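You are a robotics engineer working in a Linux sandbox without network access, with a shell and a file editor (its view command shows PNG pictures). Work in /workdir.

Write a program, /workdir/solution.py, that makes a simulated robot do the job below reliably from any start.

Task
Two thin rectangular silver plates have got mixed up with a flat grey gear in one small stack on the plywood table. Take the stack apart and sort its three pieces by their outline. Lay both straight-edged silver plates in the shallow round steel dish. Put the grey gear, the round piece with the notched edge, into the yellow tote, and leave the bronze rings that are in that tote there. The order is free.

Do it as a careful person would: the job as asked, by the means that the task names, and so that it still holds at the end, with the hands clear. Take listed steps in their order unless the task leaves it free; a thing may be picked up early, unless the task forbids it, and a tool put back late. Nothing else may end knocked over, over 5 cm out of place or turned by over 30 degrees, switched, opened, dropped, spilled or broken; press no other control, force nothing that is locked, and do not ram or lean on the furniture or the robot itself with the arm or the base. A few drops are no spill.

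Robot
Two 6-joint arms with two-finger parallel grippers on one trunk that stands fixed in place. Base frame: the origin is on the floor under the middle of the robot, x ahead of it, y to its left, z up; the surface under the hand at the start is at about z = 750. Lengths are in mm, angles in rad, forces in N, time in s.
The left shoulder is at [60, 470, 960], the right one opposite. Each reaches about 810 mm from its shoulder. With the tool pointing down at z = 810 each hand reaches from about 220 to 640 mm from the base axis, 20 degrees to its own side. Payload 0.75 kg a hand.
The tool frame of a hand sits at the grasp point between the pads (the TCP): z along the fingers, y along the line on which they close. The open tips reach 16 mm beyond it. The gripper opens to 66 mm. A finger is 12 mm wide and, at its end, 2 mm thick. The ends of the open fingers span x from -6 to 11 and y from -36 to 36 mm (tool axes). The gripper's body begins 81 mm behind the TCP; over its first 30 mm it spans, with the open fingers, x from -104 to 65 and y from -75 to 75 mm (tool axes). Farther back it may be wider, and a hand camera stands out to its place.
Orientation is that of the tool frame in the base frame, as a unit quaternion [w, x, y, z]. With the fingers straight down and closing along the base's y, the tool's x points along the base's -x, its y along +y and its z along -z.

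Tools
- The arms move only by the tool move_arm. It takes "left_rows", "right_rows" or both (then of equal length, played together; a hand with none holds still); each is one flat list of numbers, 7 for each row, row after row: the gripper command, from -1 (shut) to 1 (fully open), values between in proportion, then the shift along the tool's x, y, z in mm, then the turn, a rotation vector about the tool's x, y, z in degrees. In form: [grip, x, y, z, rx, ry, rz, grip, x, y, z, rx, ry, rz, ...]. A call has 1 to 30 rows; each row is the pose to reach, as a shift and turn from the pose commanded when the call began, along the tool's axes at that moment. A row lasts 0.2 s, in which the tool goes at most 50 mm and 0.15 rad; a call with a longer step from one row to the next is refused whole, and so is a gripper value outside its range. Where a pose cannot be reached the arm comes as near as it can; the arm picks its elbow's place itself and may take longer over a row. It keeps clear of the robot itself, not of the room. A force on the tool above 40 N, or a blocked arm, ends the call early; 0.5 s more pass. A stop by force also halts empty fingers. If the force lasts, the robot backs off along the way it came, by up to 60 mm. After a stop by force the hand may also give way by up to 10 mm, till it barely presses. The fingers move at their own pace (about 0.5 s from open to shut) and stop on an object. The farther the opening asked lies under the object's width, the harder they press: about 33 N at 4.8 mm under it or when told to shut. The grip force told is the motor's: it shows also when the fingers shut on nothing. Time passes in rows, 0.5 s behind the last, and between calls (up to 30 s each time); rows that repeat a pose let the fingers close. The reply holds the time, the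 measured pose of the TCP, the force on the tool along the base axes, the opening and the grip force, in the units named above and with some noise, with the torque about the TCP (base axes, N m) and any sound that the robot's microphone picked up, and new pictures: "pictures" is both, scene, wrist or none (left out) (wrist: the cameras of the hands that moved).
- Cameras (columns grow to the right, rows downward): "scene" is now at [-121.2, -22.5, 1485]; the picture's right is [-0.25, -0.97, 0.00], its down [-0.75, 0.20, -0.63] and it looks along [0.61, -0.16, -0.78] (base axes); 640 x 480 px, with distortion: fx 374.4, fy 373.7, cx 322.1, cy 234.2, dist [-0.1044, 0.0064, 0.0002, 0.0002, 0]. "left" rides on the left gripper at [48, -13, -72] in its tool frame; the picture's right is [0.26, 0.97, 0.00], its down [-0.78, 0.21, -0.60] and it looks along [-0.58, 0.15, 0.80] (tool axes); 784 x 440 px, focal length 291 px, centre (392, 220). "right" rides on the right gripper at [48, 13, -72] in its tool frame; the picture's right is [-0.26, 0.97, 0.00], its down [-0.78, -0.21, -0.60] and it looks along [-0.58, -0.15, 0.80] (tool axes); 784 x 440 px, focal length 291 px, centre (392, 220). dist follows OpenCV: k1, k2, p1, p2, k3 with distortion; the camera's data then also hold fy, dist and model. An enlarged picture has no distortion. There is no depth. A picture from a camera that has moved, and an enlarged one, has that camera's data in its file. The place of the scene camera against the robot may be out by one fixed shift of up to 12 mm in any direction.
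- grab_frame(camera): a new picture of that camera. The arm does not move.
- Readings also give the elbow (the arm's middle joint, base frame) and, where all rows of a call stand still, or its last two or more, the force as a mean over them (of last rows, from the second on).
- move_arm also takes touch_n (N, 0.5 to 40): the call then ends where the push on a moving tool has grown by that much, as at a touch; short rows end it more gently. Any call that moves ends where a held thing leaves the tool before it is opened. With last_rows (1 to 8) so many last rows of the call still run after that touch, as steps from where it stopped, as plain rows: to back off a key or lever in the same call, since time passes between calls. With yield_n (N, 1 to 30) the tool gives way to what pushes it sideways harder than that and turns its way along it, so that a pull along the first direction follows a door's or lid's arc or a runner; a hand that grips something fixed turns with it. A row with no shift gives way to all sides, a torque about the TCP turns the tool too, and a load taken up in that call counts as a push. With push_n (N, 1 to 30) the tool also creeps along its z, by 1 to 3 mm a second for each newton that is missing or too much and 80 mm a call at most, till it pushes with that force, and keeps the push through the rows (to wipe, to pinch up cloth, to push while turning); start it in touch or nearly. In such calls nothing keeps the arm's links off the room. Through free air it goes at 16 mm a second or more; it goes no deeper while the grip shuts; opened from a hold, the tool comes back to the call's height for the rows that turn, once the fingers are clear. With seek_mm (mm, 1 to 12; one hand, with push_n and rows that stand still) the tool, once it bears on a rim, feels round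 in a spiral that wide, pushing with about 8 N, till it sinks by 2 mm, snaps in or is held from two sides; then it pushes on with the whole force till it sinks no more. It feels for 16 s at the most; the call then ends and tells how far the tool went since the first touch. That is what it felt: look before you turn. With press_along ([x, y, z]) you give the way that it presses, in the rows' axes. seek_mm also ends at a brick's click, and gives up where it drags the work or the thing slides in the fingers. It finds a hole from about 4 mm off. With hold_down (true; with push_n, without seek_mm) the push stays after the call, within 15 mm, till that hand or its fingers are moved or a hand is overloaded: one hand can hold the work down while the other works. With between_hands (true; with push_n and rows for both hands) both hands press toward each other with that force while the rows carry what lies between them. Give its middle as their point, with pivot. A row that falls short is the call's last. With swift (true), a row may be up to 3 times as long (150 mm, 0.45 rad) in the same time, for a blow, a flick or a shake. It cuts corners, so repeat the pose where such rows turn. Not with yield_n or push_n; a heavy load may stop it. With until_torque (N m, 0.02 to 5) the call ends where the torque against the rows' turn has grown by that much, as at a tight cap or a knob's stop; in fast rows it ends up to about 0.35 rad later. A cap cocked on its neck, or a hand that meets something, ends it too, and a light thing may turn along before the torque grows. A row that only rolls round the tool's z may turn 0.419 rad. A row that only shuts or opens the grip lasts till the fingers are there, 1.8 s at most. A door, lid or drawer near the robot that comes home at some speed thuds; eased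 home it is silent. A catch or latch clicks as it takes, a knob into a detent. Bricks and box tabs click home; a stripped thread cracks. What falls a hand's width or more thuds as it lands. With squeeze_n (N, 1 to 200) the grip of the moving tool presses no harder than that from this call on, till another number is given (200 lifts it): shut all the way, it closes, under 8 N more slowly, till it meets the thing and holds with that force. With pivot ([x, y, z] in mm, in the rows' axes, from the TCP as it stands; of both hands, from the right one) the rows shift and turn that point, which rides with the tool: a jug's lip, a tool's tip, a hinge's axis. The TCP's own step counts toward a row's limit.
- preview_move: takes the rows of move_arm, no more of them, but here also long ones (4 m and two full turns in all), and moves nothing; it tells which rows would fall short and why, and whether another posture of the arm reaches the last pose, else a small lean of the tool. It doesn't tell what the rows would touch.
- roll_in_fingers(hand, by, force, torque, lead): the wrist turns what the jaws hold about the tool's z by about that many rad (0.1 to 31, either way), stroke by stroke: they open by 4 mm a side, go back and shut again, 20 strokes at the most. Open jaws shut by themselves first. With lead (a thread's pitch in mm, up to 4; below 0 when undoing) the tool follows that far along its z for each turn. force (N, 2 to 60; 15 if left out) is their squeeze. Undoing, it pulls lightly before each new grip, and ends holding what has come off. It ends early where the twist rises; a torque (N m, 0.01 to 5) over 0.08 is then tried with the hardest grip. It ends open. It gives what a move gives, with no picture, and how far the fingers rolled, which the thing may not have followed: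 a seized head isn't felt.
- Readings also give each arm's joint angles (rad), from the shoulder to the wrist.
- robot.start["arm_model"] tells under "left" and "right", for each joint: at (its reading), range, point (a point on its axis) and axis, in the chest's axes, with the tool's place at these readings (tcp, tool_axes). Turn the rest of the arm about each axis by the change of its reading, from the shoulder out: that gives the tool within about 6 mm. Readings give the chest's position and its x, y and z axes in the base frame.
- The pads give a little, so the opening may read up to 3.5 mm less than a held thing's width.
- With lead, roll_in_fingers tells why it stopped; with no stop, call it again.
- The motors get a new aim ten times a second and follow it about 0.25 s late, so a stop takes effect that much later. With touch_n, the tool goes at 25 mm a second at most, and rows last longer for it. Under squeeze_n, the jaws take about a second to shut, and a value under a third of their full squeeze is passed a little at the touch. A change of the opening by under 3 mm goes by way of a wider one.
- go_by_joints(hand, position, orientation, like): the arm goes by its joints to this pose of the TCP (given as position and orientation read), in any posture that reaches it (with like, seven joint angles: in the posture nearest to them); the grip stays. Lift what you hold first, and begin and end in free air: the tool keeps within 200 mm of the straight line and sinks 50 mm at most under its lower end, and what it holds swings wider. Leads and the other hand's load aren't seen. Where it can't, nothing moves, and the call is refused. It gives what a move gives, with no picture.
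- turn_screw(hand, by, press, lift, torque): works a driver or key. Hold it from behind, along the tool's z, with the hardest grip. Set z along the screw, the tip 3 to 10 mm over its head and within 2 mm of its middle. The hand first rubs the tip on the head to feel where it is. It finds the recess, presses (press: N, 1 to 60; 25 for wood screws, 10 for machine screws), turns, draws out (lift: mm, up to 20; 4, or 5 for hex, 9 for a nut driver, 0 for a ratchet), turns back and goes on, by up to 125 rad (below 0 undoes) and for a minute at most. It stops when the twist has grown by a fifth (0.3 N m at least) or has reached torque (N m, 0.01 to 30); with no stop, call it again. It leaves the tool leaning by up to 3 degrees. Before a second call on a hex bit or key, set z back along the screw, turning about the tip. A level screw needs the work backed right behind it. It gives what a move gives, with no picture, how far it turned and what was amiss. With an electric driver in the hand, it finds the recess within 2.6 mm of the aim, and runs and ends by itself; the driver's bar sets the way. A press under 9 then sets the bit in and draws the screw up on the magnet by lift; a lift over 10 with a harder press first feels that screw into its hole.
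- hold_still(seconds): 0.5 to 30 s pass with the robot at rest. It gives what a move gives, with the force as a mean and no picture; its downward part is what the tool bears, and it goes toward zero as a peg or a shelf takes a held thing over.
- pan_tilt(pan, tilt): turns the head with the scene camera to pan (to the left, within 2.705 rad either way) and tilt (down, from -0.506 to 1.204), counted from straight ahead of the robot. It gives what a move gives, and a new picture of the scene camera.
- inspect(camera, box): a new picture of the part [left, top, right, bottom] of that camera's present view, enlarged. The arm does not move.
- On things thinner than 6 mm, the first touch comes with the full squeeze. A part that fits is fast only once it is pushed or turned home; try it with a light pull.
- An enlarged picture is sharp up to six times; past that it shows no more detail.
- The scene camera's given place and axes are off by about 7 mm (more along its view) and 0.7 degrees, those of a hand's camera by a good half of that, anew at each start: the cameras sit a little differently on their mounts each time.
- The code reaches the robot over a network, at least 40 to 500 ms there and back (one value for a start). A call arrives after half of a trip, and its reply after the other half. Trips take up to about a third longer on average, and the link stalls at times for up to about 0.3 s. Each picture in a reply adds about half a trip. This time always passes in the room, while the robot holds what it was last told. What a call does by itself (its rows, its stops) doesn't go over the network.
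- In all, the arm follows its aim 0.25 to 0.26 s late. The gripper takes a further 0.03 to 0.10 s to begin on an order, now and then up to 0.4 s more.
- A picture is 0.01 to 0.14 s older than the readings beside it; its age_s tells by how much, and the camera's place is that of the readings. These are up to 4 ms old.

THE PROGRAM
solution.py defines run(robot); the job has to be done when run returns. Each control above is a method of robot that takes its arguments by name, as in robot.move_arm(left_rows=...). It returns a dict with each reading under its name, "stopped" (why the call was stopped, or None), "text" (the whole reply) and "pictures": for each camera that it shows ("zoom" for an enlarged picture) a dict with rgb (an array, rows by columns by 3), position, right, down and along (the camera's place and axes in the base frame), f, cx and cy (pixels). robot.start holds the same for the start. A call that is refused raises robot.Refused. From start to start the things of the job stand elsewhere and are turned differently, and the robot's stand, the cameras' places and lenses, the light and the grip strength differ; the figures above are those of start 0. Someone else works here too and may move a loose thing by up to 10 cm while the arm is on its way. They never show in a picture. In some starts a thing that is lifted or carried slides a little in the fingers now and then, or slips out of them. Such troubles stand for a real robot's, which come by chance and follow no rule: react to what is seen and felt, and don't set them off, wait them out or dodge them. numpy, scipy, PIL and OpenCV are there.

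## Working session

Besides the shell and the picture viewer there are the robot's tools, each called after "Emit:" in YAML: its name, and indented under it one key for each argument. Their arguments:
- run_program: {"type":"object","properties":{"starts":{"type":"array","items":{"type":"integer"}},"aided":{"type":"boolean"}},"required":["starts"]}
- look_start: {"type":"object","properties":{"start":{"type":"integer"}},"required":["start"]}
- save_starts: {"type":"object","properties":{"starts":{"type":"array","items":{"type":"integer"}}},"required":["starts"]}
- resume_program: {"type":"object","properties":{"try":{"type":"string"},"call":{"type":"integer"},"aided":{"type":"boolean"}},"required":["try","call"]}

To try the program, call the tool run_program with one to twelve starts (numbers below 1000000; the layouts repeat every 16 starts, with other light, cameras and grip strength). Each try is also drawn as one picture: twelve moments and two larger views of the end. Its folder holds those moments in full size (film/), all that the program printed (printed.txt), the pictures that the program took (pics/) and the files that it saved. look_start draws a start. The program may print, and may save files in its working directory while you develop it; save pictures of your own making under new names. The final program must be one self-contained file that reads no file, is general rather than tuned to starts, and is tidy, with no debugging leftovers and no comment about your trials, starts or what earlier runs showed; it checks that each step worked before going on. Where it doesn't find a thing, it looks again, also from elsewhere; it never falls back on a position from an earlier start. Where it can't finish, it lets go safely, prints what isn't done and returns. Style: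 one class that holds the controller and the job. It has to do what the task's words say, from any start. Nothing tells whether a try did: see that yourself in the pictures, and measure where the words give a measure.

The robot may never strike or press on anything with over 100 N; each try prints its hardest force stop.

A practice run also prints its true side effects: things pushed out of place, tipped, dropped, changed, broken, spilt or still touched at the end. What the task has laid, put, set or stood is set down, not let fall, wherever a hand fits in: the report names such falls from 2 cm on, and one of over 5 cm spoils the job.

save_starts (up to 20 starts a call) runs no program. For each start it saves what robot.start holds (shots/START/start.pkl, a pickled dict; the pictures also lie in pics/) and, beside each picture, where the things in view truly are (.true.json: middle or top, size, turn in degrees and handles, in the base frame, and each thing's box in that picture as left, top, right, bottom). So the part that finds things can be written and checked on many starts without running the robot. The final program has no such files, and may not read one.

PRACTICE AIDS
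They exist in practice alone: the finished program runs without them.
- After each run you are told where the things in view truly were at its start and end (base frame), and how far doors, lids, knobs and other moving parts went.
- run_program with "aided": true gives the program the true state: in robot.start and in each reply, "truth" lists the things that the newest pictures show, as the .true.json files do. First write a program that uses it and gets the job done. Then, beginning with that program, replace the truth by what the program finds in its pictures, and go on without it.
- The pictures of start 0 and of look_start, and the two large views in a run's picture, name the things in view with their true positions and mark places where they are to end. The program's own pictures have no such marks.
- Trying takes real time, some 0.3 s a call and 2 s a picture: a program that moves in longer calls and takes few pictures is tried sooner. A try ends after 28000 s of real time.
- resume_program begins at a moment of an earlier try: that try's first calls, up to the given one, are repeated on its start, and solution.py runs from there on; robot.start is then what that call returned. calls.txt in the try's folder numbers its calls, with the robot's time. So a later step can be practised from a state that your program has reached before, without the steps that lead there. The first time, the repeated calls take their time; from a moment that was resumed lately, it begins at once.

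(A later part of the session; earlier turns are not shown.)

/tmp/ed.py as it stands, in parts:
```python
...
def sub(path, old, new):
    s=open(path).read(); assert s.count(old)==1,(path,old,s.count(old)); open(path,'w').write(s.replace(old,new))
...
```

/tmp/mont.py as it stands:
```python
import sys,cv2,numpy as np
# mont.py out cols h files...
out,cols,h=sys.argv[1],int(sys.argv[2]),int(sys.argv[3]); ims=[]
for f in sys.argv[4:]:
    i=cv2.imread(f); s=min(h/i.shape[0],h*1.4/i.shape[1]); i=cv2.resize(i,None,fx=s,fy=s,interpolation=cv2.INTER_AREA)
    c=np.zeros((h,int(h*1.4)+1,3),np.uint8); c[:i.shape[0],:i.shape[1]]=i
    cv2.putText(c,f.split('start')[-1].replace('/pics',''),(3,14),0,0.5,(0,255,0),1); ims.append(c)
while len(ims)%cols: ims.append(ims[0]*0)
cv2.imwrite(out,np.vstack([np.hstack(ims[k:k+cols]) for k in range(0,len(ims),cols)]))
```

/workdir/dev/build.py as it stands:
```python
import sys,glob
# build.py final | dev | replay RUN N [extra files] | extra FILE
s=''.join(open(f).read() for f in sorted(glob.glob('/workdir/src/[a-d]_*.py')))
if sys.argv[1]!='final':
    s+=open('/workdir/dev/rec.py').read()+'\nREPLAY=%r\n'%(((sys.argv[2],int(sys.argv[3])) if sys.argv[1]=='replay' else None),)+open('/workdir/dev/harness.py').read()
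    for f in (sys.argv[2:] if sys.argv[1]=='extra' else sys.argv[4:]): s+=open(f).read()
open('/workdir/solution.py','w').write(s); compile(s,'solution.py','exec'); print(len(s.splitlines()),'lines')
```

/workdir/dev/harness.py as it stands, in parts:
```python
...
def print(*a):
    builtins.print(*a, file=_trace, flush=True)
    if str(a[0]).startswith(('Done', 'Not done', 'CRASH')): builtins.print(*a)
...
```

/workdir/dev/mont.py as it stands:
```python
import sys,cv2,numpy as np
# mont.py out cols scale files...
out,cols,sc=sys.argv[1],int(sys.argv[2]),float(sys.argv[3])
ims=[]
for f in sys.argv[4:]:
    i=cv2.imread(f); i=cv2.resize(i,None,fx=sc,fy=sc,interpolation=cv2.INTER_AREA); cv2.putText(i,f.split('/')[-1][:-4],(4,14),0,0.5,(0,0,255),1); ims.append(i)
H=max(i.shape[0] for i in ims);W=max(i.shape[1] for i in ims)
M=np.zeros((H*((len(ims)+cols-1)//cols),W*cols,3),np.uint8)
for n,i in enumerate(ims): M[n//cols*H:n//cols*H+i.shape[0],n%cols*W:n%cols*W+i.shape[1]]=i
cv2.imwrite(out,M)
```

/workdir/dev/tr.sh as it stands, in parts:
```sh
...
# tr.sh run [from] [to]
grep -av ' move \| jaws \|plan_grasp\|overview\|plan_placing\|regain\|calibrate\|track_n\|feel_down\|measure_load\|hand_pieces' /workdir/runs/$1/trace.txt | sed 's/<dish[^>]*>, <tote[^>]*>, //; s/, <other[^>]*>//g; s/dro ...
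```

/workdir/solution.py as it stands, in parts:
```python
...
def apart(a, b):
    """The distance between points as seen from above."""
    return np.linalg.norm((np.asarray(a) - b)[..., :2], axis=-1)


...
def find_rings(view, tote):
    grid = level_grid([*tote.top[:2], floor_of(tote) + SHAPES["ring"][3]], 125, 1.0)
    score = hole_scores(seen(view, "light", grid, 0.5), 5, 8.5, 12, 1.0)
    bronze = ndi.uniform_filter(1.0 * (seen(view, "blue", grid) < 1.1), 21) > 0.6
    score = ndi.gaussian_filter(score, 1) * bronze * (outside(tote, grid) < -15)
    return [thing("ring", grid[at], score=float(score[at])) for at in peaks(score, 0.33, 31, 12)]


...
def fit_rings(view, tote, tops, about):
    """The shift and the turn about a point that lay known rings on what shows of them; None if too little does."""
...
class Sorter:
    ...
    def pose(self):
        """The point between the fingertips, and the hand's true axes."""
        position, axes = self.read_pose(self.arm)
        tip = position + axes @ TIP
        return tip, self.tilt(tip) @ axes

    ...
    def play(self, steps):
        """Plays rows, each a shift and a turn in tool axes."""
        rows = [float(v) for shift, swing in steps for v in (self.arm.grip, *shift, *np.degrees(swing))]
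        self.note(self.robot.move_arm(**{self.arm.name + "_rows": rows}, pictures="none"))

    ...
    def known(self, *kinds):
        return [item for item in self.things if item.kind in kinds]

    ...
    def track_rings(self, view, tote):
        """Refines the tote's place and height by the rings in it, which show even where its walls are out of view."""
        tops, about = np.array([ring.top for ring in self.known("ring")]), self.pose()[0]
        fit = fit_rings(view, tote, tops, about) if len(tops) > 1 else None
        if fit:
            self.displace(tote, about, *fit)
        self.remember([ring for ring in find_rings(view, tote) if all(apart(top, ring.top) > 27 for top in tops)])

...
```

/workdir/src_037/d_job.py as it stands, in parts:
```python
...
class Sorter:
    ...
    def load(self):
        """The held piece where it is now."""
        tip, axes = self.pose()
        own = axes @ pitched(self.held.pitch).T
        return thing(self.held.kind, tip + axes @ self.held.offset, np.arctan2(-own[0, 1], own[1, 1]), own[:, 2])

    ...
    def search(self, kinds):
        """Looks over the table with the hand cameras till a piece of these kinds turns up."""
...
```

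Emit:
run_program:
  starts: [1,3,6,8,12,15]
  aided: true

```text
start 1: the program ran to its end; ended at 465 s after 194 calls; force stops 0; side effects: spur gear was let fall 4 cm into its place; picture: runs/038_start1/film.png
truly, at the start (base frame, mm): lot plate middle [290.0, 50.0, 769.0], turned 0.0 degrees; steel parts dish middle [407.0, 230.0, 771.0], turned 22.0 degrees; spur gear middle [290.0, 50.0, 761.0], turned 0.0 degrees; odd parts tote middle [430.0, -169.0, 775.0], turned 13.0 degrees; lot plate middle [290.0, 50.0, 752.0], turned 0.0 degrees; bronze bush middle [388.0, -120.0, 760.0], turned 36.0 degrees; bronze bush middle [396.0, -177.0, 760.0], turned -10.0 degrees; bronze bush middle [448.0, -109.0, 760.0], turned -2.0 degrees; bronze bush middle [465.0, -161.0, 760.0], turned 7.0 degrees; coil bobbin middle [550.0, 280.0, 768.0], turned 0.0 degrees; bronze bush middle [414.0, -232.0, 760.0], turned 33.0 degrees; bronze bush middle [476.0, -215.0, 760.0], turned 0.0 degrees
truly, at the end (base frame, mm): lot plate middle [406.0, 201.0, 766.0], turned -8.0 degrees; steel parts dish middle [407.0, 230.0, 771.0], turned 22.0 degrees; spur gear middle [419.0, -91.0, 776.0], turned -17.0 degrees; odd parts tote middle [430.0, -169.0, 775.0], turned 13.0 degrees; lot plate middle [412.0, 248.0, 766.0], turned -8.0 degrees; bronze bush middle [414.0, -232.0, 760.0], turned 33.0 degrees; bronze bush middle [396.0, -177.0, 760.0], turned -10.0 degrees; bronze bush middle [476.0, -215.0, 760.0], turned 0.0 degrees; coil bobbin middle [550.0, 280.0, 768.0], turned 0.0 degrees; bronze bush middle [388.0, -120.0, 760.0], turned 36.0 degrees; bronze bush middle [465.0, -161.0, 760.0], turned 7.0 degrees
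Not done: 1 gear not seen laid in the tote

start 3: the program ran to its end; ended at 575 s after 233 calls; force stops 0; side effects: spur gear was let fall 5 cm into its place; picture: runs/038_start3/film.png
truly, at the start (base frame, mm): lot plate middle [290.0, 50.0, 769.0], turned 0.0 degrees; steel parts dish middle [353.0, 234.0, 771.0], turned -40.0 degrees; spur gear middle [290.0, 50.0, 761.0], turned 0.0 degrees; odd parts tote middle [560.0, -20.0, 775.0], turned 144.0 degrees; lot plate middle [290.0, 50.0, 752.0], turned 0.0 degrees; coil bobbin middle [550.0, 280.0, 768.0], turned 0.0 degrees; bronze bush middle [503.0, -47.0, 760.0], turned 129.0 degrees; bronze bush middle [563.0, 45.0, 760.0], turned 131.0 degrees; bronze bush middle [531.0, 1.0, 760.0], turned 139.0 degrees; bronze bush middle [551.0, -84.0, 760.0], turned 168.0 degrees; bronze bush middle [618.0, 10.0, 760.0], turned 164.0 degrees; bronze bush middle [588.0, -40.0, 760.0], turned 121.0 degrees
truly, at the end (base frame, mm): lot plate middle [348.0, 206.0, 766.0], turned -11.0 degrees; steel parts dish middle [353.0, 234.0, 771.0], turned -40.0 degrees; spur gear middle [500.0, -9.0, 776.0], turned 63.0 degrees; odd parts tote middle [560.0, -20.0, 775.0], turned 144.0 degrees; lot plate middle [356.0, 252.0, 766.0], turned -11.0 degrees; coil bobbin middle [550.0, 280.0, 768.0], turned 0.0 degrees
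Not done: 1 gear not seen laid in the tote

start 6: the program ran to its end; ended at 236 s after 144 calls; force stops 0; side effects: none; picture: runs/038_start6/film.png
truly, at the start (base frame, mm): lot plate middle [340.0, -50.0, 769.0], turned 0.0 degrees; steel parts dish middle [440.0, 95.0, 771.0], turned 123.0 degrees; spur gear middle [340.0, -50.0, 761.0], turned 0.0 degrees; odd parts tote middle [442.0, -244.0, 775.0], turned -163.0 degrees; lot plate middle [340.0, -50.0, 752.0], turned 0.0 degrees; bronze bush middle [392.0, -202.0, 760.0], turned -176.0 degrees; bronze bush middle [408.0, -254.0, 760.0], turned -169.0 degrees; bronze bush middle [453.0, -180.0, 760.0], turned -143.0 degrees; bronze bush middle [475.0, -234.0, 760.0], turned 174.0 degrees; bronze bush middle [429.0, -305.0, 760.0], turned -178.0 degrees; bronze bush middle [488.0, -290.0, 760.0], turned -139.0 degrees; coil bobbin middle [600.0, 180.0, 768.0], turned 0.0 degrees
truly, at the end (base frame, mm): lot plate middle [448.0, 120.0, 766.0], turned -16.0 degrees; steel parts dish middle [440.0, 96.0, 771.0], turned 123.0 degrees; spur gear middle [434.0, -222.0, 760.0], turned -11.0 degrees; odd parts tote middle [442.0, -244.0, 775.0], turned -163.0 degrees; lot plate middle [435.0, 75.0, 766.0], turned -17.0 degrees; bronze bush middle [429.0, -305.0, 760.0], turned -178.0 degrees; bronze bush middle [408.0, -254.0, 760.0], turned -169.0 degrees; bronze bush middle [388.0, -197.0, 760.0], turned -177.0 degrees; bronze bush middle [488.0, -290.0, 760.0], turned -139.0 degrees; bronze bush middle [475.0, -234.0, 760.0], turned 174.0 degrees; bronze bush middle [454.0, -180.0, 760.0], turned -143.0 degrees
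Done: all three pieces are sorted.

start 8: the program ran to its end; ended at 286 s after 143 calls; force stops 0; side effects: spur gear was let fall 4 cm into its place; picture: runs/038_start8/film.png
truly, at the start (base frame, mm): lot plate middle [290.0, 50.0, 769.0], turned 0.0 degrees; steel parts dish middle [415.0, 164.0, 771.0], turned 85.0 degrees; spur gear middle [290.0, 50.0, 761.0], turned 0.0 degrees; odd parts tote middle [565.0, -97.0, 775.0], turned -46.0 degrees; lot plate middle [290.0, 50.0, 752.0], turned 0.0 degrees; bronze bush middle [503.0, -116.0, 760.0], turned -26.0 degrees; bronze bush middle [541.0, -72.0, 760.0], turned -69.0 degrees; bronze bush middle [549.0, -160.0, 760.0], turned -60.0 degrees; bronze bush middle [585.0, -35.0, 760.0], turned -23.0 degrees; bronze bush middle [589.0, -123.0, 760.0], turned -52.0 degrees; bronze bush middle [626.0, -81.0, 760.0], turned -61.0 degrees; coil bobbin middle [550.0, 280.0, 768.0], turned 0.0 degrees
truly, at the end (base frame, mm): lot plate middle [408.0, 139.0, 766.0], turned -14.0 degrees; steel parts dish middle [415.0, 164.0, 771.0], turned 86.0 degrees; spur gear middle [545.0, -116.0, 760.0], turned -23.0 degrees; odd parts tote middle [565.0, -97.0, 775.0], turned -47.0 degrees; lot plate middle [420.0, 185.0, 766.0], turned -13.0 degrees; coil bobbin middle [550.0, 280.0, 768.0], turned 0.0 degrees
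Done: all three pieces are sorted.

start 12: the program ran to its end; ended at 254 s after 148 calls; force stops 0; side effects: none; picture: runs/038_start12/film.png
truly, at the start (base frame, mm): lot plate middle [340.0, 50.0, 769.0], turned 0.0 degrees; steel parts dish middle [516.0, 142.0, 771.0], turned 82.0 degrees; spur gear middle [340.0, 50.0, 761.0], turned 0.0 degrees; odd parts tote middle [452.0, -123.0, 775.0], turned -17.0 degrees; lot plate middle [340.0, 50.0, 752.0], turned 0.0 degrees; bronze bush middle [407.0, -170.0, 760.0], turned 3.0 degrees; bronze bush middle [419.0, -113.0, 760.0], turned -40.0 degrees; bronze bush middle [439.0, -59.0, 760.0], turned 7.0 degrees; bronze bush middle [470.0, -186.0, 760.0], turned -30.0 degrees; bronze bush middle [486.0, -133.0, 760.0], turned -23.0 degrees; coil bobbin middle [600.0, 280.0, 768.0], turned 0.0 degrees; bronze bush middle [497.0, -79.0, 760.0], turned -32.0 degrees
truly, at the end (base frame, mm): lot plate middle [520.0, 167.0, 766.0], turned -15.0 degrees; steel parts dish middle [516.0, 142.0, 771.0], turned 82.0 degrees; spur gear middle [459.0, -70.0, 768.0], turned -45.0 degrees; odd parts tote middle [451.0, -123.0, 775.0], turned -17.0 degrees; lot plate middle [511.0, 121.0, 766.0], turned -13.0 degrees; bronze bush middle [407.0, -170.0, 760.0], turned 3.0 degrees; bronze bush middle [469.0, -186.0, 760.0], turned -30.0 degrees
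Done: all three pieces are sorted.

start 15: the program ran to its end; ended at 516 s after 244 calls; force stops 0; side effects: spur part was dropped, not set down; spur gear was let fall 5 cm into its place; picture: runs/038_start15/film.png
truly, at the start (base frame, mm): lot plate middle [340.0, 50.0, 769.0], turned 0.0 degrees; steel parts dish middle [474.0, 257.0, 771.0], turned -78.0 degrees; spur gear middle [340.0, 50.0, 761.0], turned 0.0 degrees; odd parts tote middle [589.0, -147.0, 775.0], turned -84.0 degrees; lot plate middle [340.0, 50.0, 752.0], turned 0.0 degrees; bronze bush middle [528.0, -124.0, 760.0], turned -64.0 degrees; bronze bush middle [538.0, -187.0, 760.0], turned -98.0 degrees; bronze bush middle [586.0, -112.0, 760.0], turned -107.0 degrees; bronze bush middle [592.0, -182.0, 760.0], turned -90.0 degrees; bronze bush middle [643.0, -111.0, 760.0], turned -61.0 degrees; bronze bush middle [647.0, -172.0, 760.0], turned -99.0 degrees
truly, at the end (base frame, mm): lot plate middle [472.0, 228.0, 766.0], turned -8.0 degrees; steel parts dish middle [474.0, 257.0, 771.0], turned -79.0 degrees; spur gear middle [514.0, -108.0, 769.0], turned 10.0 degrees; odd parts tote middle [589.0, -147.0, 775.0], turned -84.0 degrees; lot plate middle [482.0, 278.0, 766.0], turned -12.0 degrees
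Not done: 1 gear not seen laid in the tote
```

```bash
cd /workdir; for s in 12 1 3 15; do echo == $s; grep -a -A400 -m1 '^DROP' runs/038_start$s/trace.txt | grep -a 'DROP\|Trying\|fell into\| survey \|look_into \[<tote\|plan_placing \[<tote\|sight_piece\|feel_down' | sed 's/  */ /g; s/<dish[^>]*>, //; s/, <other[^>]*>//g; s/droop.*//; s/look_into \[<tote[^>]*>\]/look/; s/plan_placing \[<tote[^>]*>\]/plan/; s/<plate[^>]*>/P/g' | cut -c1-190 | head -$([ $s = 12 ] && echo 20 || echo 14); done
```

```text
== 12
DROP gear want -26 #59 [([421.0, -64.0, 770.0], 27, -10.0)] [[452.0, -123.0, 775.0]]
Trying again: the gear slipped out of the fingers
 106.3 #69 survey [] -> None [<tote [ 455.5 -138.1 800. ] y-16 t0 s1.16>, P, P] rings 5 laid [1, 0]
 114.8 #71 sight_piece [P, True] -> P 
Trying again: the plate is not where it was
 126.8 #81 survey [] -> None [<tote [ 455.5 -138.1 800. ] y-16 t0 s1.16>, P, P] rings 5 laid [1, 0]
 135.2 #83 sight_piece [P, True] -> P 
 138.5 #85 sight_piece [P, False] -> P 
 140.6 #87 sight_piece [P, False] -> P 
 165.3 #103 feel_down [750.3] -> True tip [486.8 117.4 764.1] F [-8.6, 8.2, 9.4]
 178.2 #114 survey [] -> None [<tote [ 455.5 -138.1 800. ] y-16 t0 s1.16>, P, P] rings 5 laid [2, 0]
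The gear fell into the tote; it is taken up to be laid down properly.
 197.2 #119 sight_piece [<gear [421. -64.1 776. ] y0 t26 s0.84>, True] -> <gear [417.9 -65.7 775. ] y0 t25 s0.71> 
 201.9 #122 sight_piece [<gear [417.9 -65.7 775. ] y0 t25 s0.71>, False] -> <gear [417.5 -66.3 774.6] y0 t24 s0.57> 
 205.1 #124 sight_piece [<gear [417.5 -66.3 774.6] y0 t24 s0.57>, False] -> <gear [417.3 -66.4 773.9] y0 t26 s0.66> 
 214.2 #128 plan -> <plan c4.0 [453.6 -75.2 754.1] y117 t19 room=4.48> 
 222.8 #132 look -> 3.0 <tote [ 451.6 -121.7 798. ] y-18 t0 s1.16>[] rings 5
 222.8 #132 plan -> <plan c1.9 [452.9 -72. 756.7] y117 t19 room=4.61> 
 228.1 #134 look -> 1.8 <tote [ 450.6 -123.2 799. ] y-18 t0 s1.16>[] rings 5
 228.1 #134 plan -> <plan c1.7 [451.9 -73.5 757.7] y117 t19 room=4.61> 
== 1
DROP gear want -29 #59 [([419.0, -91.0, 776.0], 90, -17.0)] [[430.0, -169.0, 775.0]]
Trying again: the gear slipped out of the fingers
 118.9 #69 survey [] -> None [<tote [ 438. -183.1 800. ] y13 t0 s1.19>, P, P] rings 6 laid [1, 0]
 129.5 #71 sight_piece [P, True] -> P 
 133.0 #73 sight_piece [P, False] -> P 
 135.6 #75 sight_piece [P, False] -> P 
 164.3 #90 feel_down [749.7] -> True tip [389.2 248.1 764.1] F [-0.7, 1.0, 14.3]
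 179.1 #101 survey [] -> None [<tote [ 438. -183.1 800. ] y13 t0 s1.19>, P, P] rings 6 laid [2, 0]
== 3
DROP gear want -24 #78 [([500.0, -9.0, 776.0], 90, 63.0)] [[560.0, -20.0, 775.0]]
Trying again: the gear slipped out of the fingers
 171.4 #88 survey [] -> None [<tote [548.2 -23.6 800. ] y-36 t0 s1.20>, P, P] rings 5 laid [1, 0]
 181.6 #90 sight_piece [P, True] -> P 
Trying again: the plate is not where it was
 195.9 #100 survey [] -> None [<tote [548.2 -23.6 800. ] y-36 t0 s1.20>, P, P] rings 5 laid [1, 0]
 206.5 #102 sight_piece [P, True] -> P 
 210.7 #104 sight_piece [P, False] -> P 
 213.4 #106 sight_piece [P, False] -> P 
 250.7 #125 feel_down [750.4] -> True tip [333.4 257.1 764. ] F [-0.3, 1.2, 15.4]
 266.1 #136 survey [] -> None [<tote [548.2 -23.7 800. ] y-36 t0 s1.20>, P, P] rings 5 laid [2, 0]
== 15
DROP gear want -18 #62 [([514.0, -108.0, 769.0], 23, 10.0)] [[589.0, -147.0, 775.0]]
Trying again: the gear slipped out of the fingers
 109.7 #72 survey [] -> None [<tote [ 603.2 -136.7 800. ] y-82 t0 s1.05>, P, <gear [526.9 -97.8 762. ] y0 t0 s0.49>, P] rings 5 laid [1, 0]
The gear fell into the tote; it is taken up to be laid down properly.
Trying again: the gear is not where it was
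 130.6 #82 survey [] -> None [<tote [ 603.1 -136.7 800. ] y-82 t0 s1.05>, P, P] rings 5 laid [1, 0]
 137.9 #84 sight_piece [P, True] -> P 
 140.9 #86 sight_piece [P, False] -> P 
 143.0 #88 sight_piece [P, False] -> P 
 173.4 #107 feel_down [750.1] -> True tip [460.2 284.9 763.3] F [1.5, -0.4, 14.2]
 185.6 #118 survey [] -> None [<tote [ 603.2 -136.7 800. ] y-82 t0 s1.05>, P, P] rings 5 laid [2, 0]
The gear fell into the tote; it is taken up to be laid down properly.
Trying again: the gear is not where it was
 216.5 #131 survey [] -> None [<tote [ 603.3 -136.7 800. ] y-82 t0 s1.05>, P, P] rings 5 laid [2, 0]
```

```bash
cd /workdir; cat > /tmp/e41.py <<'E'
exec(open('/tmp/ed.py').read().split("sub(A,")[0])
sub(D,'''        tops, about = np.array([ring.top for ring in self.known("ring")]), self.pose()[0]
        fit = fit_rings(view, tote, tops, about) if len(tops) > 1 else None
''','''        rings, about = self.known("ring"), self.pose()[0]
        fit = fit_rings(view, tote, np.array([ring.top for ring in rings]), about) if len(rings) > 1 else None
''')
sub(D,"[ring for ring in find_rings(view, tote) if all(apart(top, ring.top) > 27 for top in tops)]","[new for new in find_rings(view, tote) if all(apart(new.top, old.top) > 27 for old in rings)]")
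E
python3 /tmp/e41.py; python3 dev/build.py final; awk 'length>120' solution.py; python3 -m pyflakes solution.py 2>&1 | head; grep -n 'open(\|pickle\|truth\|trace\|import ' solution.py; grep -c '^class ' solution.py; cp solution.py solution_final_v3.py; rm -rf src_039; cp -r src src_039
```

```text
1382 lines
python3.13: No module named pyflakes
6:import itertools
7:from types import SimpleNamespace
9:import cv2
10:import numpy as np
11:from scipy import ndimage as ndi
12:from scipy.optimize import least_squares, minimize
13:from scipy.spatial.transform import Rotation
1
```

Emit:
run_program:
  starts: [196,197,198,199,200,201,202,203,204,205,206,207]

```text
start 196: the program ran to its end; ended at 259 s after 131 calls; force stops 0; side effects: none; picture: runs/039_start196/film.png
truly, at the start (base frame, mm): lot plate middle [290.0, 50.0, 769.0], turned 0.0 degrees; steel parts dish middle [382.0, 265.0, 771.0], turned -169.0 degrees; spur gear middle [290.0, 50.0, 761.0], turned 0.0 degrees; odd parts tote middle [370.0, -117.0, 775.0], turned -163.0 degrees; lot plate middle [290.0, 50.0, 752.0], turned 0.0 degrees; bronze bush middle [320.0, -75.0, 760.0], turned -176.0 degrees; bronze bush middle [336.0, -127.0, 760.0], turned -168.0 degrees; bronze bush middle [380.0, -53.0, 760.0], turned -143.0 degrees; bronze bush middle [403.0, -107.0, 760.0], turned 175.0 degrees; bronze bush middle [357.0, -178.0, 760.0], turned -178.0 degrees; bronze bush middle [416.0, -162.0, 760.0], turned -139.0 degrees; coil bobbin middle [550.0, 280.0, 768.0], turned 0.0 degrees
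truly, at the end (base frame, mm): lot plate middle [375.0, 245.0, 766.0], turned -15.0 degrees; steel parts dish middle [382.0, 265.0, 771.0], turned -168.0 degrees; spur gear middle [363.0, -88.0, 760.0], turned 29.0 degrees; odd parts tote middle [370.0, -117.0, 775.0], turned -163.0 degrees; lot plate middle [389.0, 286.0, 766.0], turned -20.0 degrees; bronze bush middle [357.0, -178.0, 760.0], turned -178.0 degrees; bronze bush middle [336.0, -127.0, 760.0], turned -168.0 degrees; bronze bush middle [416.0, -162.0, 760.0], turned -139.0 degrees; coil bobbin middle [550.0, 280.0, 768.0], turned 0.0 degrees
Trying again: the plate slipped out of the fingers
Done: all three pieces are sorted.

start 197: the program ran to its end; ended at 187 s after 106 calls; force stops 0; side effects: none; picture: runs/039_start197/film.png
truly, at the start (base frame, mm): lot plate middle [290.0, 50.0, 769.0], turned 0.0 degrees; steel parts dish middle [460.0, 137.0, 771.0], turned -105.0 degrees; spur gear middle [290.0, 50.0, 761.0], turned 0.0 degrees; odd parts tote middle [566.0, -89.0, 775.0], turned -54.0 degrees; lot plate middle [290.0, 50.0, 752.0], turned 0.0 degrees; bronze bush middle [502.0, -100.0, 760.0], turned -34.0 degrees; bronze bush middle [545.0, -61.0, 760.0], turned -77.0 degrees; bronze bush middle [542.0, -150.0, 760.0], turned -67.0 degrees; bronze bush middle [587.0, -118.0, 760.0], turned -60.0 degrees; bronze bush middle [594.0, -31.0, 760.0], turned -30.0 degrees; bronze bush middle [628.0, -81.0, 760.0], turned -69.0 degrees; coil bobbin middle [550.0, 280.0, 768.0], turned 0.0 degrees
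truly, at the end (base frame, mm): lot plate middle [455.0, 114.0, 766.0], turned -14.0 degrees; steel parts dish middle [460.0, 137.0, 771.0], turned -104.0 degrees; spur gear middle [547.0, -106.0, 760.0], turned 37.0 degrees; odd parts tote middle [566.0, -89.0, 775.0], turned -54.0 degrees; lot plate middle [466.0, 159.0, 766.0], turned -18.0 degrees; coil bobbin middle [550.0, 280.0, 768.0], turned 0.0 degrees
Done: all three pieces are sorted.

start 198: the program ran to its end; ended at 175 s after 112 calls; force stops 0; side effects: none; picture: runs/039_start198/film.png
truly, at the start (base frame, mm): lot plate middle [340.0, -50.0, 769.0], turned 0.0 degrees; steel parts dish middle [440.0, 95.0, 771.0], turned 123.0 degrees; spur gear middle [340.0, -50.0, 761.0], turned 0.0 degrees; odd parts tote middle [442.0, -244.0, 775.0], turned -163.0 degrees; lot plate middle [340.0, -50.0, 752.0], turned 0.0 degrees; bronze bush middle [392.0, -202.0, 760.0], turned -176.0 degrees; bronze bush middle [408.0, -254.0, 760.0], turned -169.0 degrees; bronze bush middle [453.0, -180.0, 760.0], turned -143.0 degrees; bronze bush middle [429.0, -305.0, 760.0], turned -178.0 degrees; bronze bush middle [475.0, -234.0, 760.0], turned 174.0 degrees; bronze bush middle [488.0, -290.0, 760.0], turned -139.0 degrees; coil bobbin middle [600.0, 180.0, 768.0], turned 0.0 degrees
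truly, at the end (base frame, mm): lot plate middle [449.0, 115.0, 766.0], turned -19.0 degrees; steel parts dish middle [440.0, 93.0, 771.0], turned 123.0 degrees; spur gear middle [433.0, -222.0, 760.0], turned 18.0 degrees; odd parts tote middle [442.0, -244.0, 775.0], turned -163.0 degrees; lot plate middle [430.0, 71.0, 766.0], turned -19.0 degrees; bronze bush middle [429.0, -305.0, 760.0], turned -178.0 degrees; bronze bush middle [408.0, -254.0, 760.0], turned -169.0 degrees; bronze bush middle [392.0, -202.0, 760.0], turned -176.0 degrees; bronze bush middle [488.0, -290.0, 760.0], turned -139.0 degrees; bronze bush middle [475.0, -234.0, 760.0], turned 174.0 degrees; bronze bush middle [453.0, -180.0, 760.0], turned -143.0 degrees
Done: all three pieces are sorted.

start 199: the program ran to its end; ended at 188 s after 106 calls; force stops 0; side effects: none; picture: runs/039_start199/film.png
truly, at the start (base frame, mm): lot plate middle [290.0, -50.0, 769.0], turned 0.0 degrees; steel parts dish middle [347.0, 113.0, 771.0], turned -150.0 degrees; spur gear middle [290.0, -50.0, 761.0], turned 0.0 degrees; odd parts tote middle [570.0, -205.0, 775.0], turned -29.0 degrees; lot plate middle [290.0, -50.0, 752.0], turned 0.0 degrees; bronze bush middle [517.0, -242.0, 760.0], turned -9.0 degrees; bronze bush middle [540.0, -188.0, 760.0], turned -52.0 degrees; bronze bush middle [574.0, -270.0, 760.0], turned -42.0 degrees; bronze bush middle [571.0, -140.0, 760.0], turned -5.0 degrees; bronze bush middle [601.0, -222.0, 760.0], turned -34.0 degrees; bronze bush middle [623.0, -171.0, 760.0], turned -44.0 degrees; coil bobbin middle [550.0, 180.0, 768.0], turned 0.0 degrees
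truly, at the end (base frame, mm): lot plate middle [351.0, 139.0, 766.0], turned -12.0 degrees; steel parts dish middle [347.0, 114.0, 771.0], turned -149.0 degrees; spur gear middle [585.0, -185.0, 760.0], turned 6.0 degrees; odd parts tote middle [570.0, -207.0, 775.0], turned -29.0 degrees; lot plate middle [344.0, 93.0, 766.0], turned -13.0 degrees; bronze bush middle [516.0, -243.0, 760.0], turned -9.0 degrees
Done: all three pieces are sorted.

start 200: the program ran to its end; ended at 231 s after 143 calls; force stops 1, the hardest at 40 N; side effects: none; picture: runs/039_start200/film.png
truly, at the start (base frame, mm): lot plate middle [290.0, 50.0, 769.0], turned 0.0 degrees; steel parts dish middle [415.0, 164.0, 771.0], turned 85.0 degrees; spur gear middle [290.0, 50.0, 761.0], turned 0.0 degrees; odd parts tote middle [565.0, -97.0, 775.0], turned -46.0 degrees; lot plate middle [290.0, 50.0, 752.0], turned 0.0 degrees; bronze bush middle [503.0, -116.0, 760.0], turned -26.0 degrees; bronze bush middle [549.0, -160.0, 760.0], turned -60.0 degrees; bronze bush middle [541.0, -72.0, 760.0], turned -69.0 degrees; bronze bush middle [589.0, -123.0, 760.0], turned -52.0 degrees; bronze bush middle [585.0, -35.0, 760.0], turned -23.0 degrees; bronze bush middle [626.0, -81.0, 760.0], turned -61.0 degrees; coil bobbin middle [550.0, 280.0, 768.0], turned 0.0 degrees
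truly, at the end (base frame, mm): lot plate middle [415.0, 182.0, 766.0], turned -12.0 degrees; steel parts dish middle [414.0, 164.0, 771.0], turned 86.0 degrees; spur gear middle [545.0, -117.0, 760.0], turned 45.0 degrees; odd parts tote middle [565.0, -97.0, 775.0], turned -46.0 degrees; lot plate middle [412.0, 134.0, 766.0], turned 168.0 degrees; coil bobbin middle [550.0, 280.0, 768.0], turned 0.0 degrees
Trying again: the plate is not where it was
Trying again: stopped in row 1 (left hand): the force on the tool passed its limit at 40 N (the readings are from after the stop); the commanded pose is now the measured one
Done: all three pieces are sorted.

start 201: the program ran to its end; ended at 184 s after 117 calls; force stops 0; side effects: none; picture: runs/039_start201/film.png
truly, at the start (base frame, mm): lot plate middle [290.0, 100.0, 769.0], turned 0.0 degrees; steel parts dish middle [574.0, 156.0, 771.0], turned -133.0 degrees; spur gear middle [290.0, 100.0, 761.0], turned 0.0 degrees; odd parts tote middle [446.0, -87.0, 775.0], turned 78.0 degrees; lot plate middle [290.0, 100.0, 752.0], turned 0.0 degrees; bronze bush middle [384.0, -105.0, 760.0], turned 102.0 degrees; bronze bush middle [399.0, -46.0, 760.0], turned 63.0 degrees; bronze bush middle [439.0, -121.0, 760.0], turned 55.0 degrees; bronze bush middle [454.0, -52.0, 760.0], turned 72.0 degrees; bronze bush middle [497.0, -128.0, 760.0], turned 98.0 degrees; bronze bush middle [507.0, -64.0, 760.0], turned 65.0 degrees; coil bobbin middle [550.0, 330.0, 768.0], turned 0.0 degrees
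truly, at the end (base frame, mm): lot plate middle [579.0, 180.0, 766.0], turned -14.0 degrees; steel parts dish middle [574.0, 156.0, 771.0], turned -133.0 degrees; spur gear middle [420.0, -80.0, 760.0], turned -61.0 degrees; odd parts tote middle [446.0, -87.0, 775.0], turned 78.0 degrees; lot plate middle [574.0, 133.0, 766.0], turned -15.0 degrees; coil bobbin middle [550.0, 330.0, 768.0], turned 0.0 degrees
Done: all three pieces are sorted.

start 202: the program ran to its end; ended at 233 s after 129 calls; force stops 0; side effects: none; picture: runs/039_start202/film.png
truly, at the start (base frame, mm): lot plate middle [340.0, -50.0, 769.0], turned 0.0 degrees; steel parts dish middle [351.0, 86.0, 771.0], turned 163.0 degrees; spur gear middle [340.0, -50.0, 761.0], turned 0.0 degrees; odd parts tote middle [482.0, -248.0, 775.0], turned -124.0 degrees; lot plate middle [340.0, -50.0, 752.0], turned 0.0 degrees; bronze bush middle [417.0, -247.0, 760.0], turned -137.0 degrees; bronze bush middle [450.0, -192.0, 760.0], turned -104.0 degrees; bronze bush middle [462.0, -277.0, 760.0], turned -129.0 degrees; bronze bush middle [501.0, -219.0, 760.0], turned -147.0 degrees; bronze bush middle [511.0, -304.0, 760.0], turned -139.0 degrees; bronze bush middle [547.0, -254.0, 760.0], turned -100.0 degrees; coil bobbin middle [600.0, 180.0, 768.0], turned 0.0 degrees
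truly, at the end (base frame, mm): lot plate middle [373.0, 73.0, 766.0], turned 54.0 degrees; steel parts dish middle [350.0, 88.0, 771.0], turned 163.0 degrees; spur gear middle [501.0, -259.0, 760.0], turned 53.0 degrees; odd parts tote middle [482.0, -248.0, 775.0], turned -124.0 degrees; lot plate middle [330.0, 92.0, 766.0], turned -114.0 degrees; bronze bush middle [417.0, -247.0, 760.0], turned -137.0 degrees; bronze bush middle [462.0, -277.0, 760.0], turned -129.0 degrees; bronze bush middle [511.0, -304.0, 760.0], turned -139.0 degrees; bronze bush middle [450.0, -192.0, 760.0], turned -104.0 degrees; bronze bush middle [501.0, -219.0, 760.0], turned -147.0 degrees
Trying again: the plate is not where it was
Done: all three pieces are sorted.

start 203: the program ran to its end; ended at 215 s after 106 calls; force stops 0; side effects: none; picture: runs/039_start203/film.png
truly, at the start (base frame, mm): lot plate middle [290.0, 0.0, 769.0], turned 0.0 degrees; steel parts dish middle [393.0, 171.0, 771.0], turned 58.0 degrees; spur gear middle [290.0, 0.0, 761.0], turned 0.0 degrees; odd parts tote middle [402.0, -192.0, 775.0], turned 98.0 degrees; lot plate middle [290.0, 0.0, 752.0], turned 0.0 degrees; bronze bush middle [344.0, -169.0, 760.0], turned 83.0 degrees; bronze bush middle [398.0, -157.0, 760.0], turned 92.0 degrees; bronze bush middle [349.0, -230.0, 760.0], turned 121.0 degrees; bronze bush middle [452.0, -150.0, 760.0], turned 84.0 degrees; bronze bush middle [407.0, -226.0, 760.0], turned 75.0 degrees; bronze bush middle [463.0, -213.0, 760.0], turned 118.0 degrees; coil bobbin middle [550.0, 230.0, 768.0], turned 0.0 degrees
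truly, at the end (base frame, mm): lot plate middle [387.0, 141.0, 766.0], turned -9.0 degrees; steel parts dish middle [393.0, 171.0, 771.0], turned 56.0 degrees; spur gear middle [431.0, -186.0, 760.0], turned 10.0 degrees; odd parts tote middle [402.0, -192.0, 775.0], turned 98.0 degrees; lot plate middle [397.0, 190.0, 766.0], turned -10.0 degrees; bronze bush middle [349.0, -230.0, 760.0], turned 121.0 degrees; bronze bush middle [407.0, -226.0, 760.0], turned 75.0 degrees; bronze bush middle [344.0, -169.0, 760.0], turned 83.0 degrees; bronze bush middle [463.0, -213.0, 760.0], turned 118.0 degrees; bronze bush middle [398.0, -157.0, 760.0], turned 92.0 degrees
Done: all three pieces are sorted.

start 204: the program ran to its end; ended at 174 s after 109 calls; force stops 0; side effects: none; picture: runs/039_start204/film.png
truly, at the start (base frame, mm): lot plate middle [340.0, 50.0, 769.0], turned 0.0 degrees; steel parts dish middle [516.0, 142.0, 771.0], turned 82.0 degrees; spur gear middle [340.0, 50.0, 761.0], turned 0.0 degrees; odd parts tote middle [452.0, -123.0, 775.0], turned -17.0 degrees; lot plate middle [340.0, 50.0, 752.0], turned 0.0 degrees; bronze bush middle [419.0, -113.0, 760.0], turned -40.0 degrees; bronze bush middle [407.0, -170.0, 760.0], turned 3.0 degrees; bronze bush middle [439.0, -59.0, 760.0], turned 7.0 degrees; bronze bush middle [470.0, -186.0, 760.0], turned -30.0 degrees; bronze bush middle [486.0, -133.0, 760.0], turned -23.0 degrees; bronze bush middle [497.0, -79.0, 760.0], turned -32.0 degrees; coil bobbin middle [600.0, 280.0, 768.0], turned 0.0 degrees
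truly, at the end (base frame, mm): lot plate middle [511.0, 117.0, 766.0], turned -11.0 degrees; steel parts dish middle [516.0, 142.0, 771.0], turned 82.0 degrees; spur gear middle [462.0, -98.0, 760.0], turned -2.0 degrees; odd parts tote middle [452.0, -123.0, 775.0], turned -17.0 degrees; lot plate middle [524.0, 163.0, 766.0], turned -15.0 degrees; bronze bush middle [407.0, -170.0, 760.0], turned 3.0 degrees; bronze bush middle [470.0, -186.0, 760.0], turned -30.0 degrees
Done: all three pieces are sorted.

start 205: the program ran to its end; ended at 175 s after 105 calls; force stops 0; side effects: none; picture: runs/039_start205/film.png
truly, at the start (base frame, mm): lot plate middle [290.0, -50.0, 769.0], turned 0.0 degrees; steel parts dish middle [371.0, 108.0, 771.0], turned 90.0 degrees; spur gear middle [290.0, -50.0, 761.0], turned 0.0 degrees; odd parts tote middle [519.0, -139.0, 775.0], turned 110.0 degrees; lot plate middle [290.0, -50.0, 752.0], turned 0.0 degrees; coil bobbin middle [550.0, 180.0, 768.0], turned 0.0 degrees; bronze bush middle [457.0, -129.0, 760.0], turned 95.0 degrees; bronze bush middle [507.0, -106.0, 760.0], turned 104.0 degrees; bronze bush middle [476.0, -187.0, 760.0], turned 134.0 degrees; bronze bush middle [559.0, -87.0, 760.0], turned 97.0 degrees; bronze bush middle [531.0, -172.0, 760.0], turned 87.0 degrees; bronze bush middle [584.0, -147.0, 760.0], turned 130.0 degrees
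truly, at the end (base frame, mm): lot plate middle [363.0, 85.0, 766.0], turned -16.0 degrees; steel parts dish middle [371.0, 106.0, 771.0], turned 92.0 degrees; spur gear middle [495.0, -146.0, 760.0], turned 27.0 degrees; odd parts tote middle [519.0, -139.0, 775.0], turned 110.0 degrees; lot plate middle [379.0, 125.0, 766.0], turned -17.0 degrees; bronze bush middle [476.0, -187.0, 760.0], turned 134.0 degrees
Done: all three pieces are sorted.

start 206: the program ran to its end; ended at 212 s after 109 calls; force stops 0; side effects: none; picture: runs/039_start206/film.png
truly, at the start (base frame, mm): lot plate middle [290.0, 0.0, 769.0], turned 0.0 degrees; steel parts dish middle [357.0, 205.0, 771.0], turned -4.0 degrees; spur gear middle [290.0, 0.0, 761.0], turned 0.0 degrees; odd parts tote middle [453.0, -145.0, 775.0], turned -110.0 degrees; lot plate middle [290.0, 0.0, 752.0], turned 0.0 degrees; bronze bush middle [409.0, -98.0, 760.0], turned -90.0 degrees; bronze bush middle [389.0, -159.0, 760.0], turned -123.0 degrees; bronze bush middle [465.0, -112.0, 760.0], turned -133.0 degrees; bronze bush middle [441.0, -178.0, 760.0], turned -116.0 degrees; bronze bush middle [517.0, -136.0, 760.0], turned -87.0 degrees; bronze bush middle [494.0, -193.0, 760.0], turned -125.0 degrees; coil bobbin middle [550.0, 230.0, 768.0], turned 0.0 degrees
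truly, at the end (base frame, mm): lot plate middle [365.0, 228.0, 766.0], turned -17.0 degrees; steel parts dish middle [357.0, 206.0, 771.0], turned -5.0 degrees; spur gear middle [475.0, -155.0, 760.0], turned 64.0 degrees; odd parts tote middle [452.0, -144.0, 775.0], turned -110.0 degrees; lot plate middle [350.0, 184.0, 766.0], turned -21.0 degrees; bronze bush middle [389.0, -159.0, 760.0], turned -123.0 degrees; bronze bush middle [440.0, -177.0, 760.0], turned -116.0 degrees
Done: all three pieces are sorted.

start 207: the program ran to its end; ended at 233 s after 143 calls; force stops 0; side effects: none; picture: runs/039_start207/film.png
truly, at the start (base frame, mm): lot plate middle [340.0, 50.0, 769.0], turned 0.0 degrees; steel parts dish middle [474.0, 257.0, 771.0], turned -78.0 degrees; spur gear middle [340.0, 50.0, 761.0], turned 0.0 degrees; odd parts tote middle [589.0, -147.0, 775.0], turned -84.0 degrees; lot plate middle [340.0, 50.0, 752.0], turned 0.0 degrees; bronze bush middle [528.0, -124.0, 760.0], turned -64.0 degrees; bronze bush middle [538.0, -187.0, 760.0], turned -98.0 degrees; bronze bush middle [586.0, -112.0, 760.0], turned -107.0 degrees; bronze bush middle [592.0, -182.0, 760.0], turned -90.0 degrees; bronze bush middle [643.0, -111.0, 760.0], turned -61.0 degrees; bronze bush middle [647.0, -172.0, 760.0], turned -99.0 degrees; coil bobbin middle [600.0, 280.0, 768.0], turned 0.0 degrees
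truly, at the end (base frame, mm): lot plate middle [470.0, 234.0, 766.0], turned -12.0 degrees; steel parts dish middle [474.0, 256.0, 771.0], turned -77.0 degrees; spur gear middle [563.0, -147.0, 760.0], turned 12.0 degrees; odd parts tote middle [589.0, -147.0, 775.0], turned -85.0 degrees; lot plate middle [479.0, 279.0, 766.0], turned -10.0 degrees
Trying again: the plate slipped out of the fingers
Trying again: the plate is not where it was
Done: all three pieces are sorted.
```

```bash
cd /workdir; cmp solution.py solution_final_v3.py && echo same; tr '\n' ';' < runs/039_start200/calls.txt | sed 's/move_arm/m/g; s/inspect/i/g; s/ s / /g'; echo; ls runs/039_start200/pics | grep png | sed 's/.png//' | tr '\n' ' '
```

```text
same
1 1.3 go_by_joints;2 4.3 m;3 5.1 go_by_joints;4 8.4 m;5 9.6 pan_tilt;6 9.7 i;7 10.4 i;8 10.9 i;9 11.7 i;10 12.2 i;11 17.2 m;12 17.3 i;13 17.5 i;14 20.5 m;15 20.6 i;16 22.5 m;17 22.6 i;18 24.7 m;19 26.6 m;20 29.6 m;21 29.7 i;22 32.0 m;23 35.8 m;24 35.8 i;25 36.0 grab_frame;26 38.6 m;27 38.7 i;28 38.8 grab_frame;29 41.7 m;30 41.8 grab_frame;31 44.3 m;32 45.3 m;33 46.2 m;34 48.4 m;35 50.8 m;36 53.6 m;37 54.9 m;38 55.0 i;39 58.4 m;40 59.4 pan_tilt;41 59.5 i;42 60.2 i;43 60.9 i;44 61.7 i;45 62.1 i;46 68.2 m;47 68.2 i;48 68.4 i;49 71.8 m;50 71.9 i;51 74.1 m;52 74.1 i;53 76.5 m;54 78.4 m;55 81.4 m;56 81.5 i;57 85.3 m;58 90.2 m;59 90.3 i;60 90.5 grab_frame;61 95.4 m;62 95.5 i;63 95.6 grab_frame;64 100.5 m;65 100.6 grab_frame;66 104.9 m;67 105.9 m;68 108.5 m;69 110.4 m;70 113.4 m;71 115.2 m;72 115.2 i;73 120.1 m;74 121.1 pan_tilt;75 121.2 i;76 122.2 i;77 122.9 i;78 123.9 i;79 124.3 i;80 128.9 m;81 129.0 i;82 131.8 m;83 131.8 i;84 135.1 m;85 139.1 m;86 140.2 pan_tilt;87 140.3 i;88 141.2 i;89 141.9 i;90 142.8 i;91 143.3 i;92 148.0 m;93 148.1 i;94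 151.6 m;95 151.6 i;96 153.6 m;97 153.6 i;98 155.8 m;99 156.8 m;100 157.7 m;101 160.2 m;102 161.0 go_by_joints;103 163.0 m;104 166.8 m;105 167.8 pan_tilt;106 167.9 i;107 168.8 i;108 169.5 i;109 170.5 i;110 170.9 i;111 178.1 m;112 181.3 m;113 181.3 i;114 184.4 m;115 184.4 i;116 186.9 m;117 187.0 i;118 189.4 m;119 190.4 m;120 192.3 m;121 195.3 m;122 195.4 i;123 198.4 m;124 205.0 m;125 207.8 m;126 207.8 i;127 207.9 grab_frame;128 210.8 m;129 210.9 grab_frame;130 213.6 m;131 214.6 m;132 215.5 m;133 217.1 m;134 219.5 m;135 222.2 m;136 223.4 m;137 223.5 i;138 227.4 m;139 228.5 pan_tilt;140 228.6 i;141 229.3 i;142 229.9 i;143 230.7 i;
000_left 000_right 000_scene 006_scene 007_zoom 008_zoom 009_zoom 010_zoom 011_zoom 014_zoom 015_zoom 017_zoom 020_zoom 025_zoom 029_zoom 030_left 032_zoom 033_left 036_left 046_zoom 048_scene 049_zoom 050_zoom 051_zoom 052_zoom 053_zoom 056_zoom 057_zoom 059_zoom 062_zoom 067_zoom 071_zoom 072_right 075_zoom 076_right 079_right 088_zoom 091_scene 092_zoom 093_zoom 094_zoom 095_zoom 096_zoom 099_zoom 101_zoom 105_scene 106_zoom 107_zoom 108_zoom 109_zoom 110_zoom 113_zoom 115_zoom 117_zoom 127_scene 128_zoom 129_zoom 130_zoom 131_zoom 132_zoom 136_zoom 138_zoom 140_zoom 146_zoom 151_zoom 152_left 154_left 163_zoom 165_scene 166_zoom 167_zoom 168_zoom 169_zoom 
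```

View /workdir/runs/039_start200/film.png

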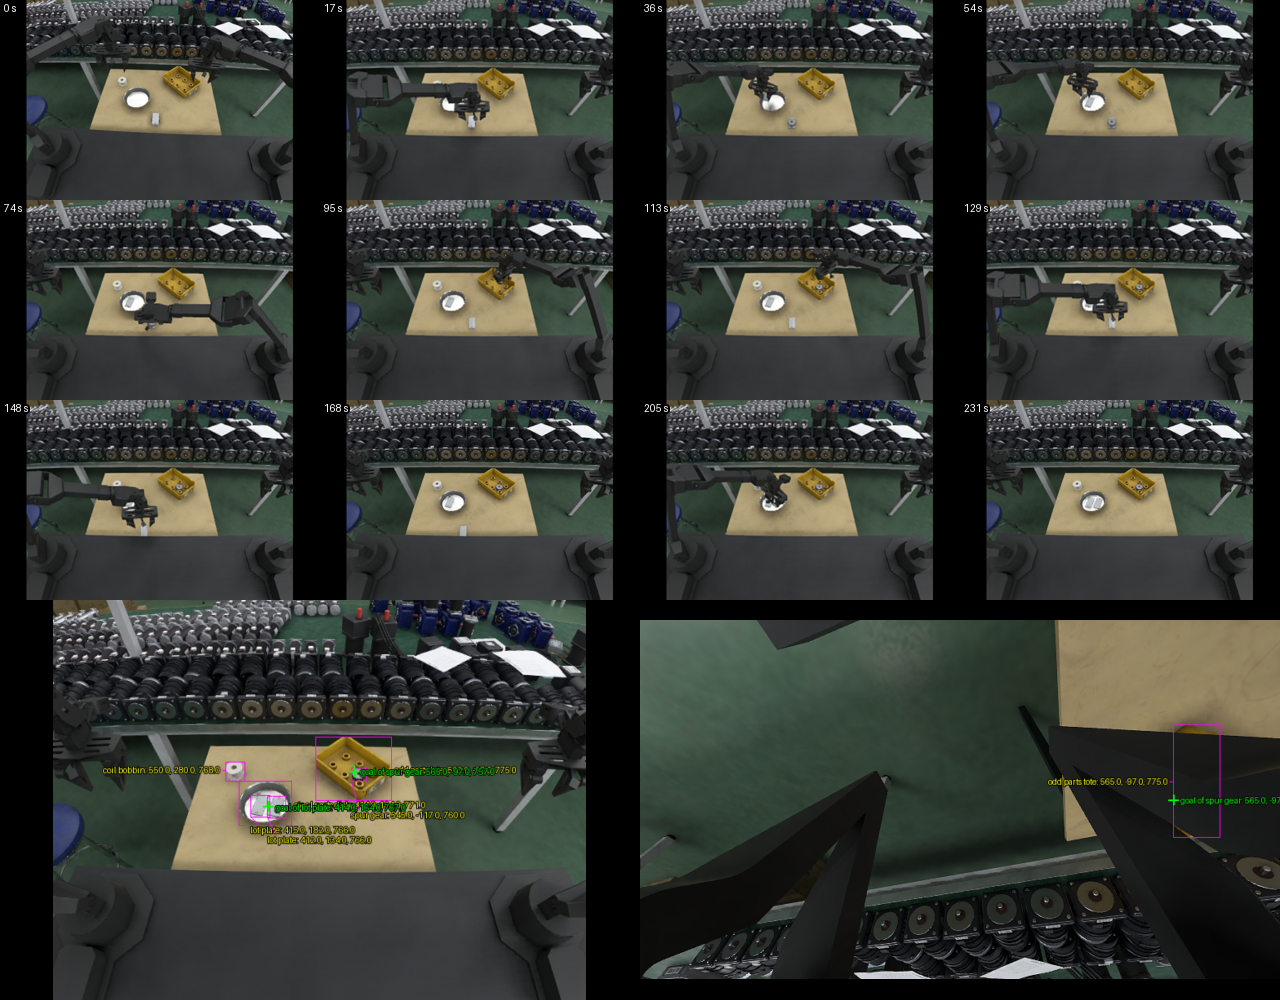

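```bash
cd /workdir; a=runs/039_start200/pics; python3 /tmp/mont.py m0.png 4 320 $a/113_zoom.png $a/115_zoom.png $a/117_zoom.png $a/128_zoom.png $a/110_zoom.png $a/132_zoom.png $a/140_zoom.png $a/146_zoom.png; for n in 113 115 117 136 140; do python3 -c "
import json;d=json.load(open('$a/${n}_zoom.json'));print('$n',{k:d[k] for k in d if k in('position','along','right')})"; done; grep -ah ' move ' runs/033_*/trace.txt | python3 -c "
import sys,re,numpy as np
R=[]
for l in sys.stdin:
    m=re.search(r'move \[\[([^\]]*)\].*F \[([^\]]*)\]',l); p=[float(x) for x in m[1].split()]; F=[float(x) for x in m[2].split(',')]; R.append([*p,np.linalg.norm(F)])
R=np.array(R)
for lo,hi in((150,230),(230,270),(270,350),(350,700)):
    s=R[(R[:,0]>lo)&(R[:,0]<=hi)&(R[:,2]>765)&(R[:,2]<900)]; print(lo,hi,len(s),np.percentile(s[:,3],[50,90,100]).round())"
```

```text
113 {'position': [186.2, 79.3, 932.5], 'right': [-0.3248, 0.9457, 0.0109], 'along': [0.4891, 0.1777, -0.8539]}
115 {'position': [183.0, 82.0, 883.9], 'right': [-0.2936, 0.9558, 0.0154], 'along': [0.4878, 0.1637, -0.8574]}
117 {'position': [181.2, 83.4, 859.7], 'right': [-0.2922, 0.956, 0.0274], 'along': [0.4837, 0.1724, -0.8581]}
136 {'position': [309.0, 112.5, 928.5], 'right': [0.2826, -0.9592, 0.0086], 'along': [-0.5797, -0.1778, -0.7952]}
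140 {'position': [313.1, 107.7, 855.0], 'right': [0.2348, -0.9716, -0.0307], 'along': [-0.6098, -0.1227, -0.783]}
150 230 54 [12. 25. 31.]
230 270 53 [10. 24. 28.]
270 350 81 [10. 19. 31.]
350 700 77 [10. 24. 32.]
```

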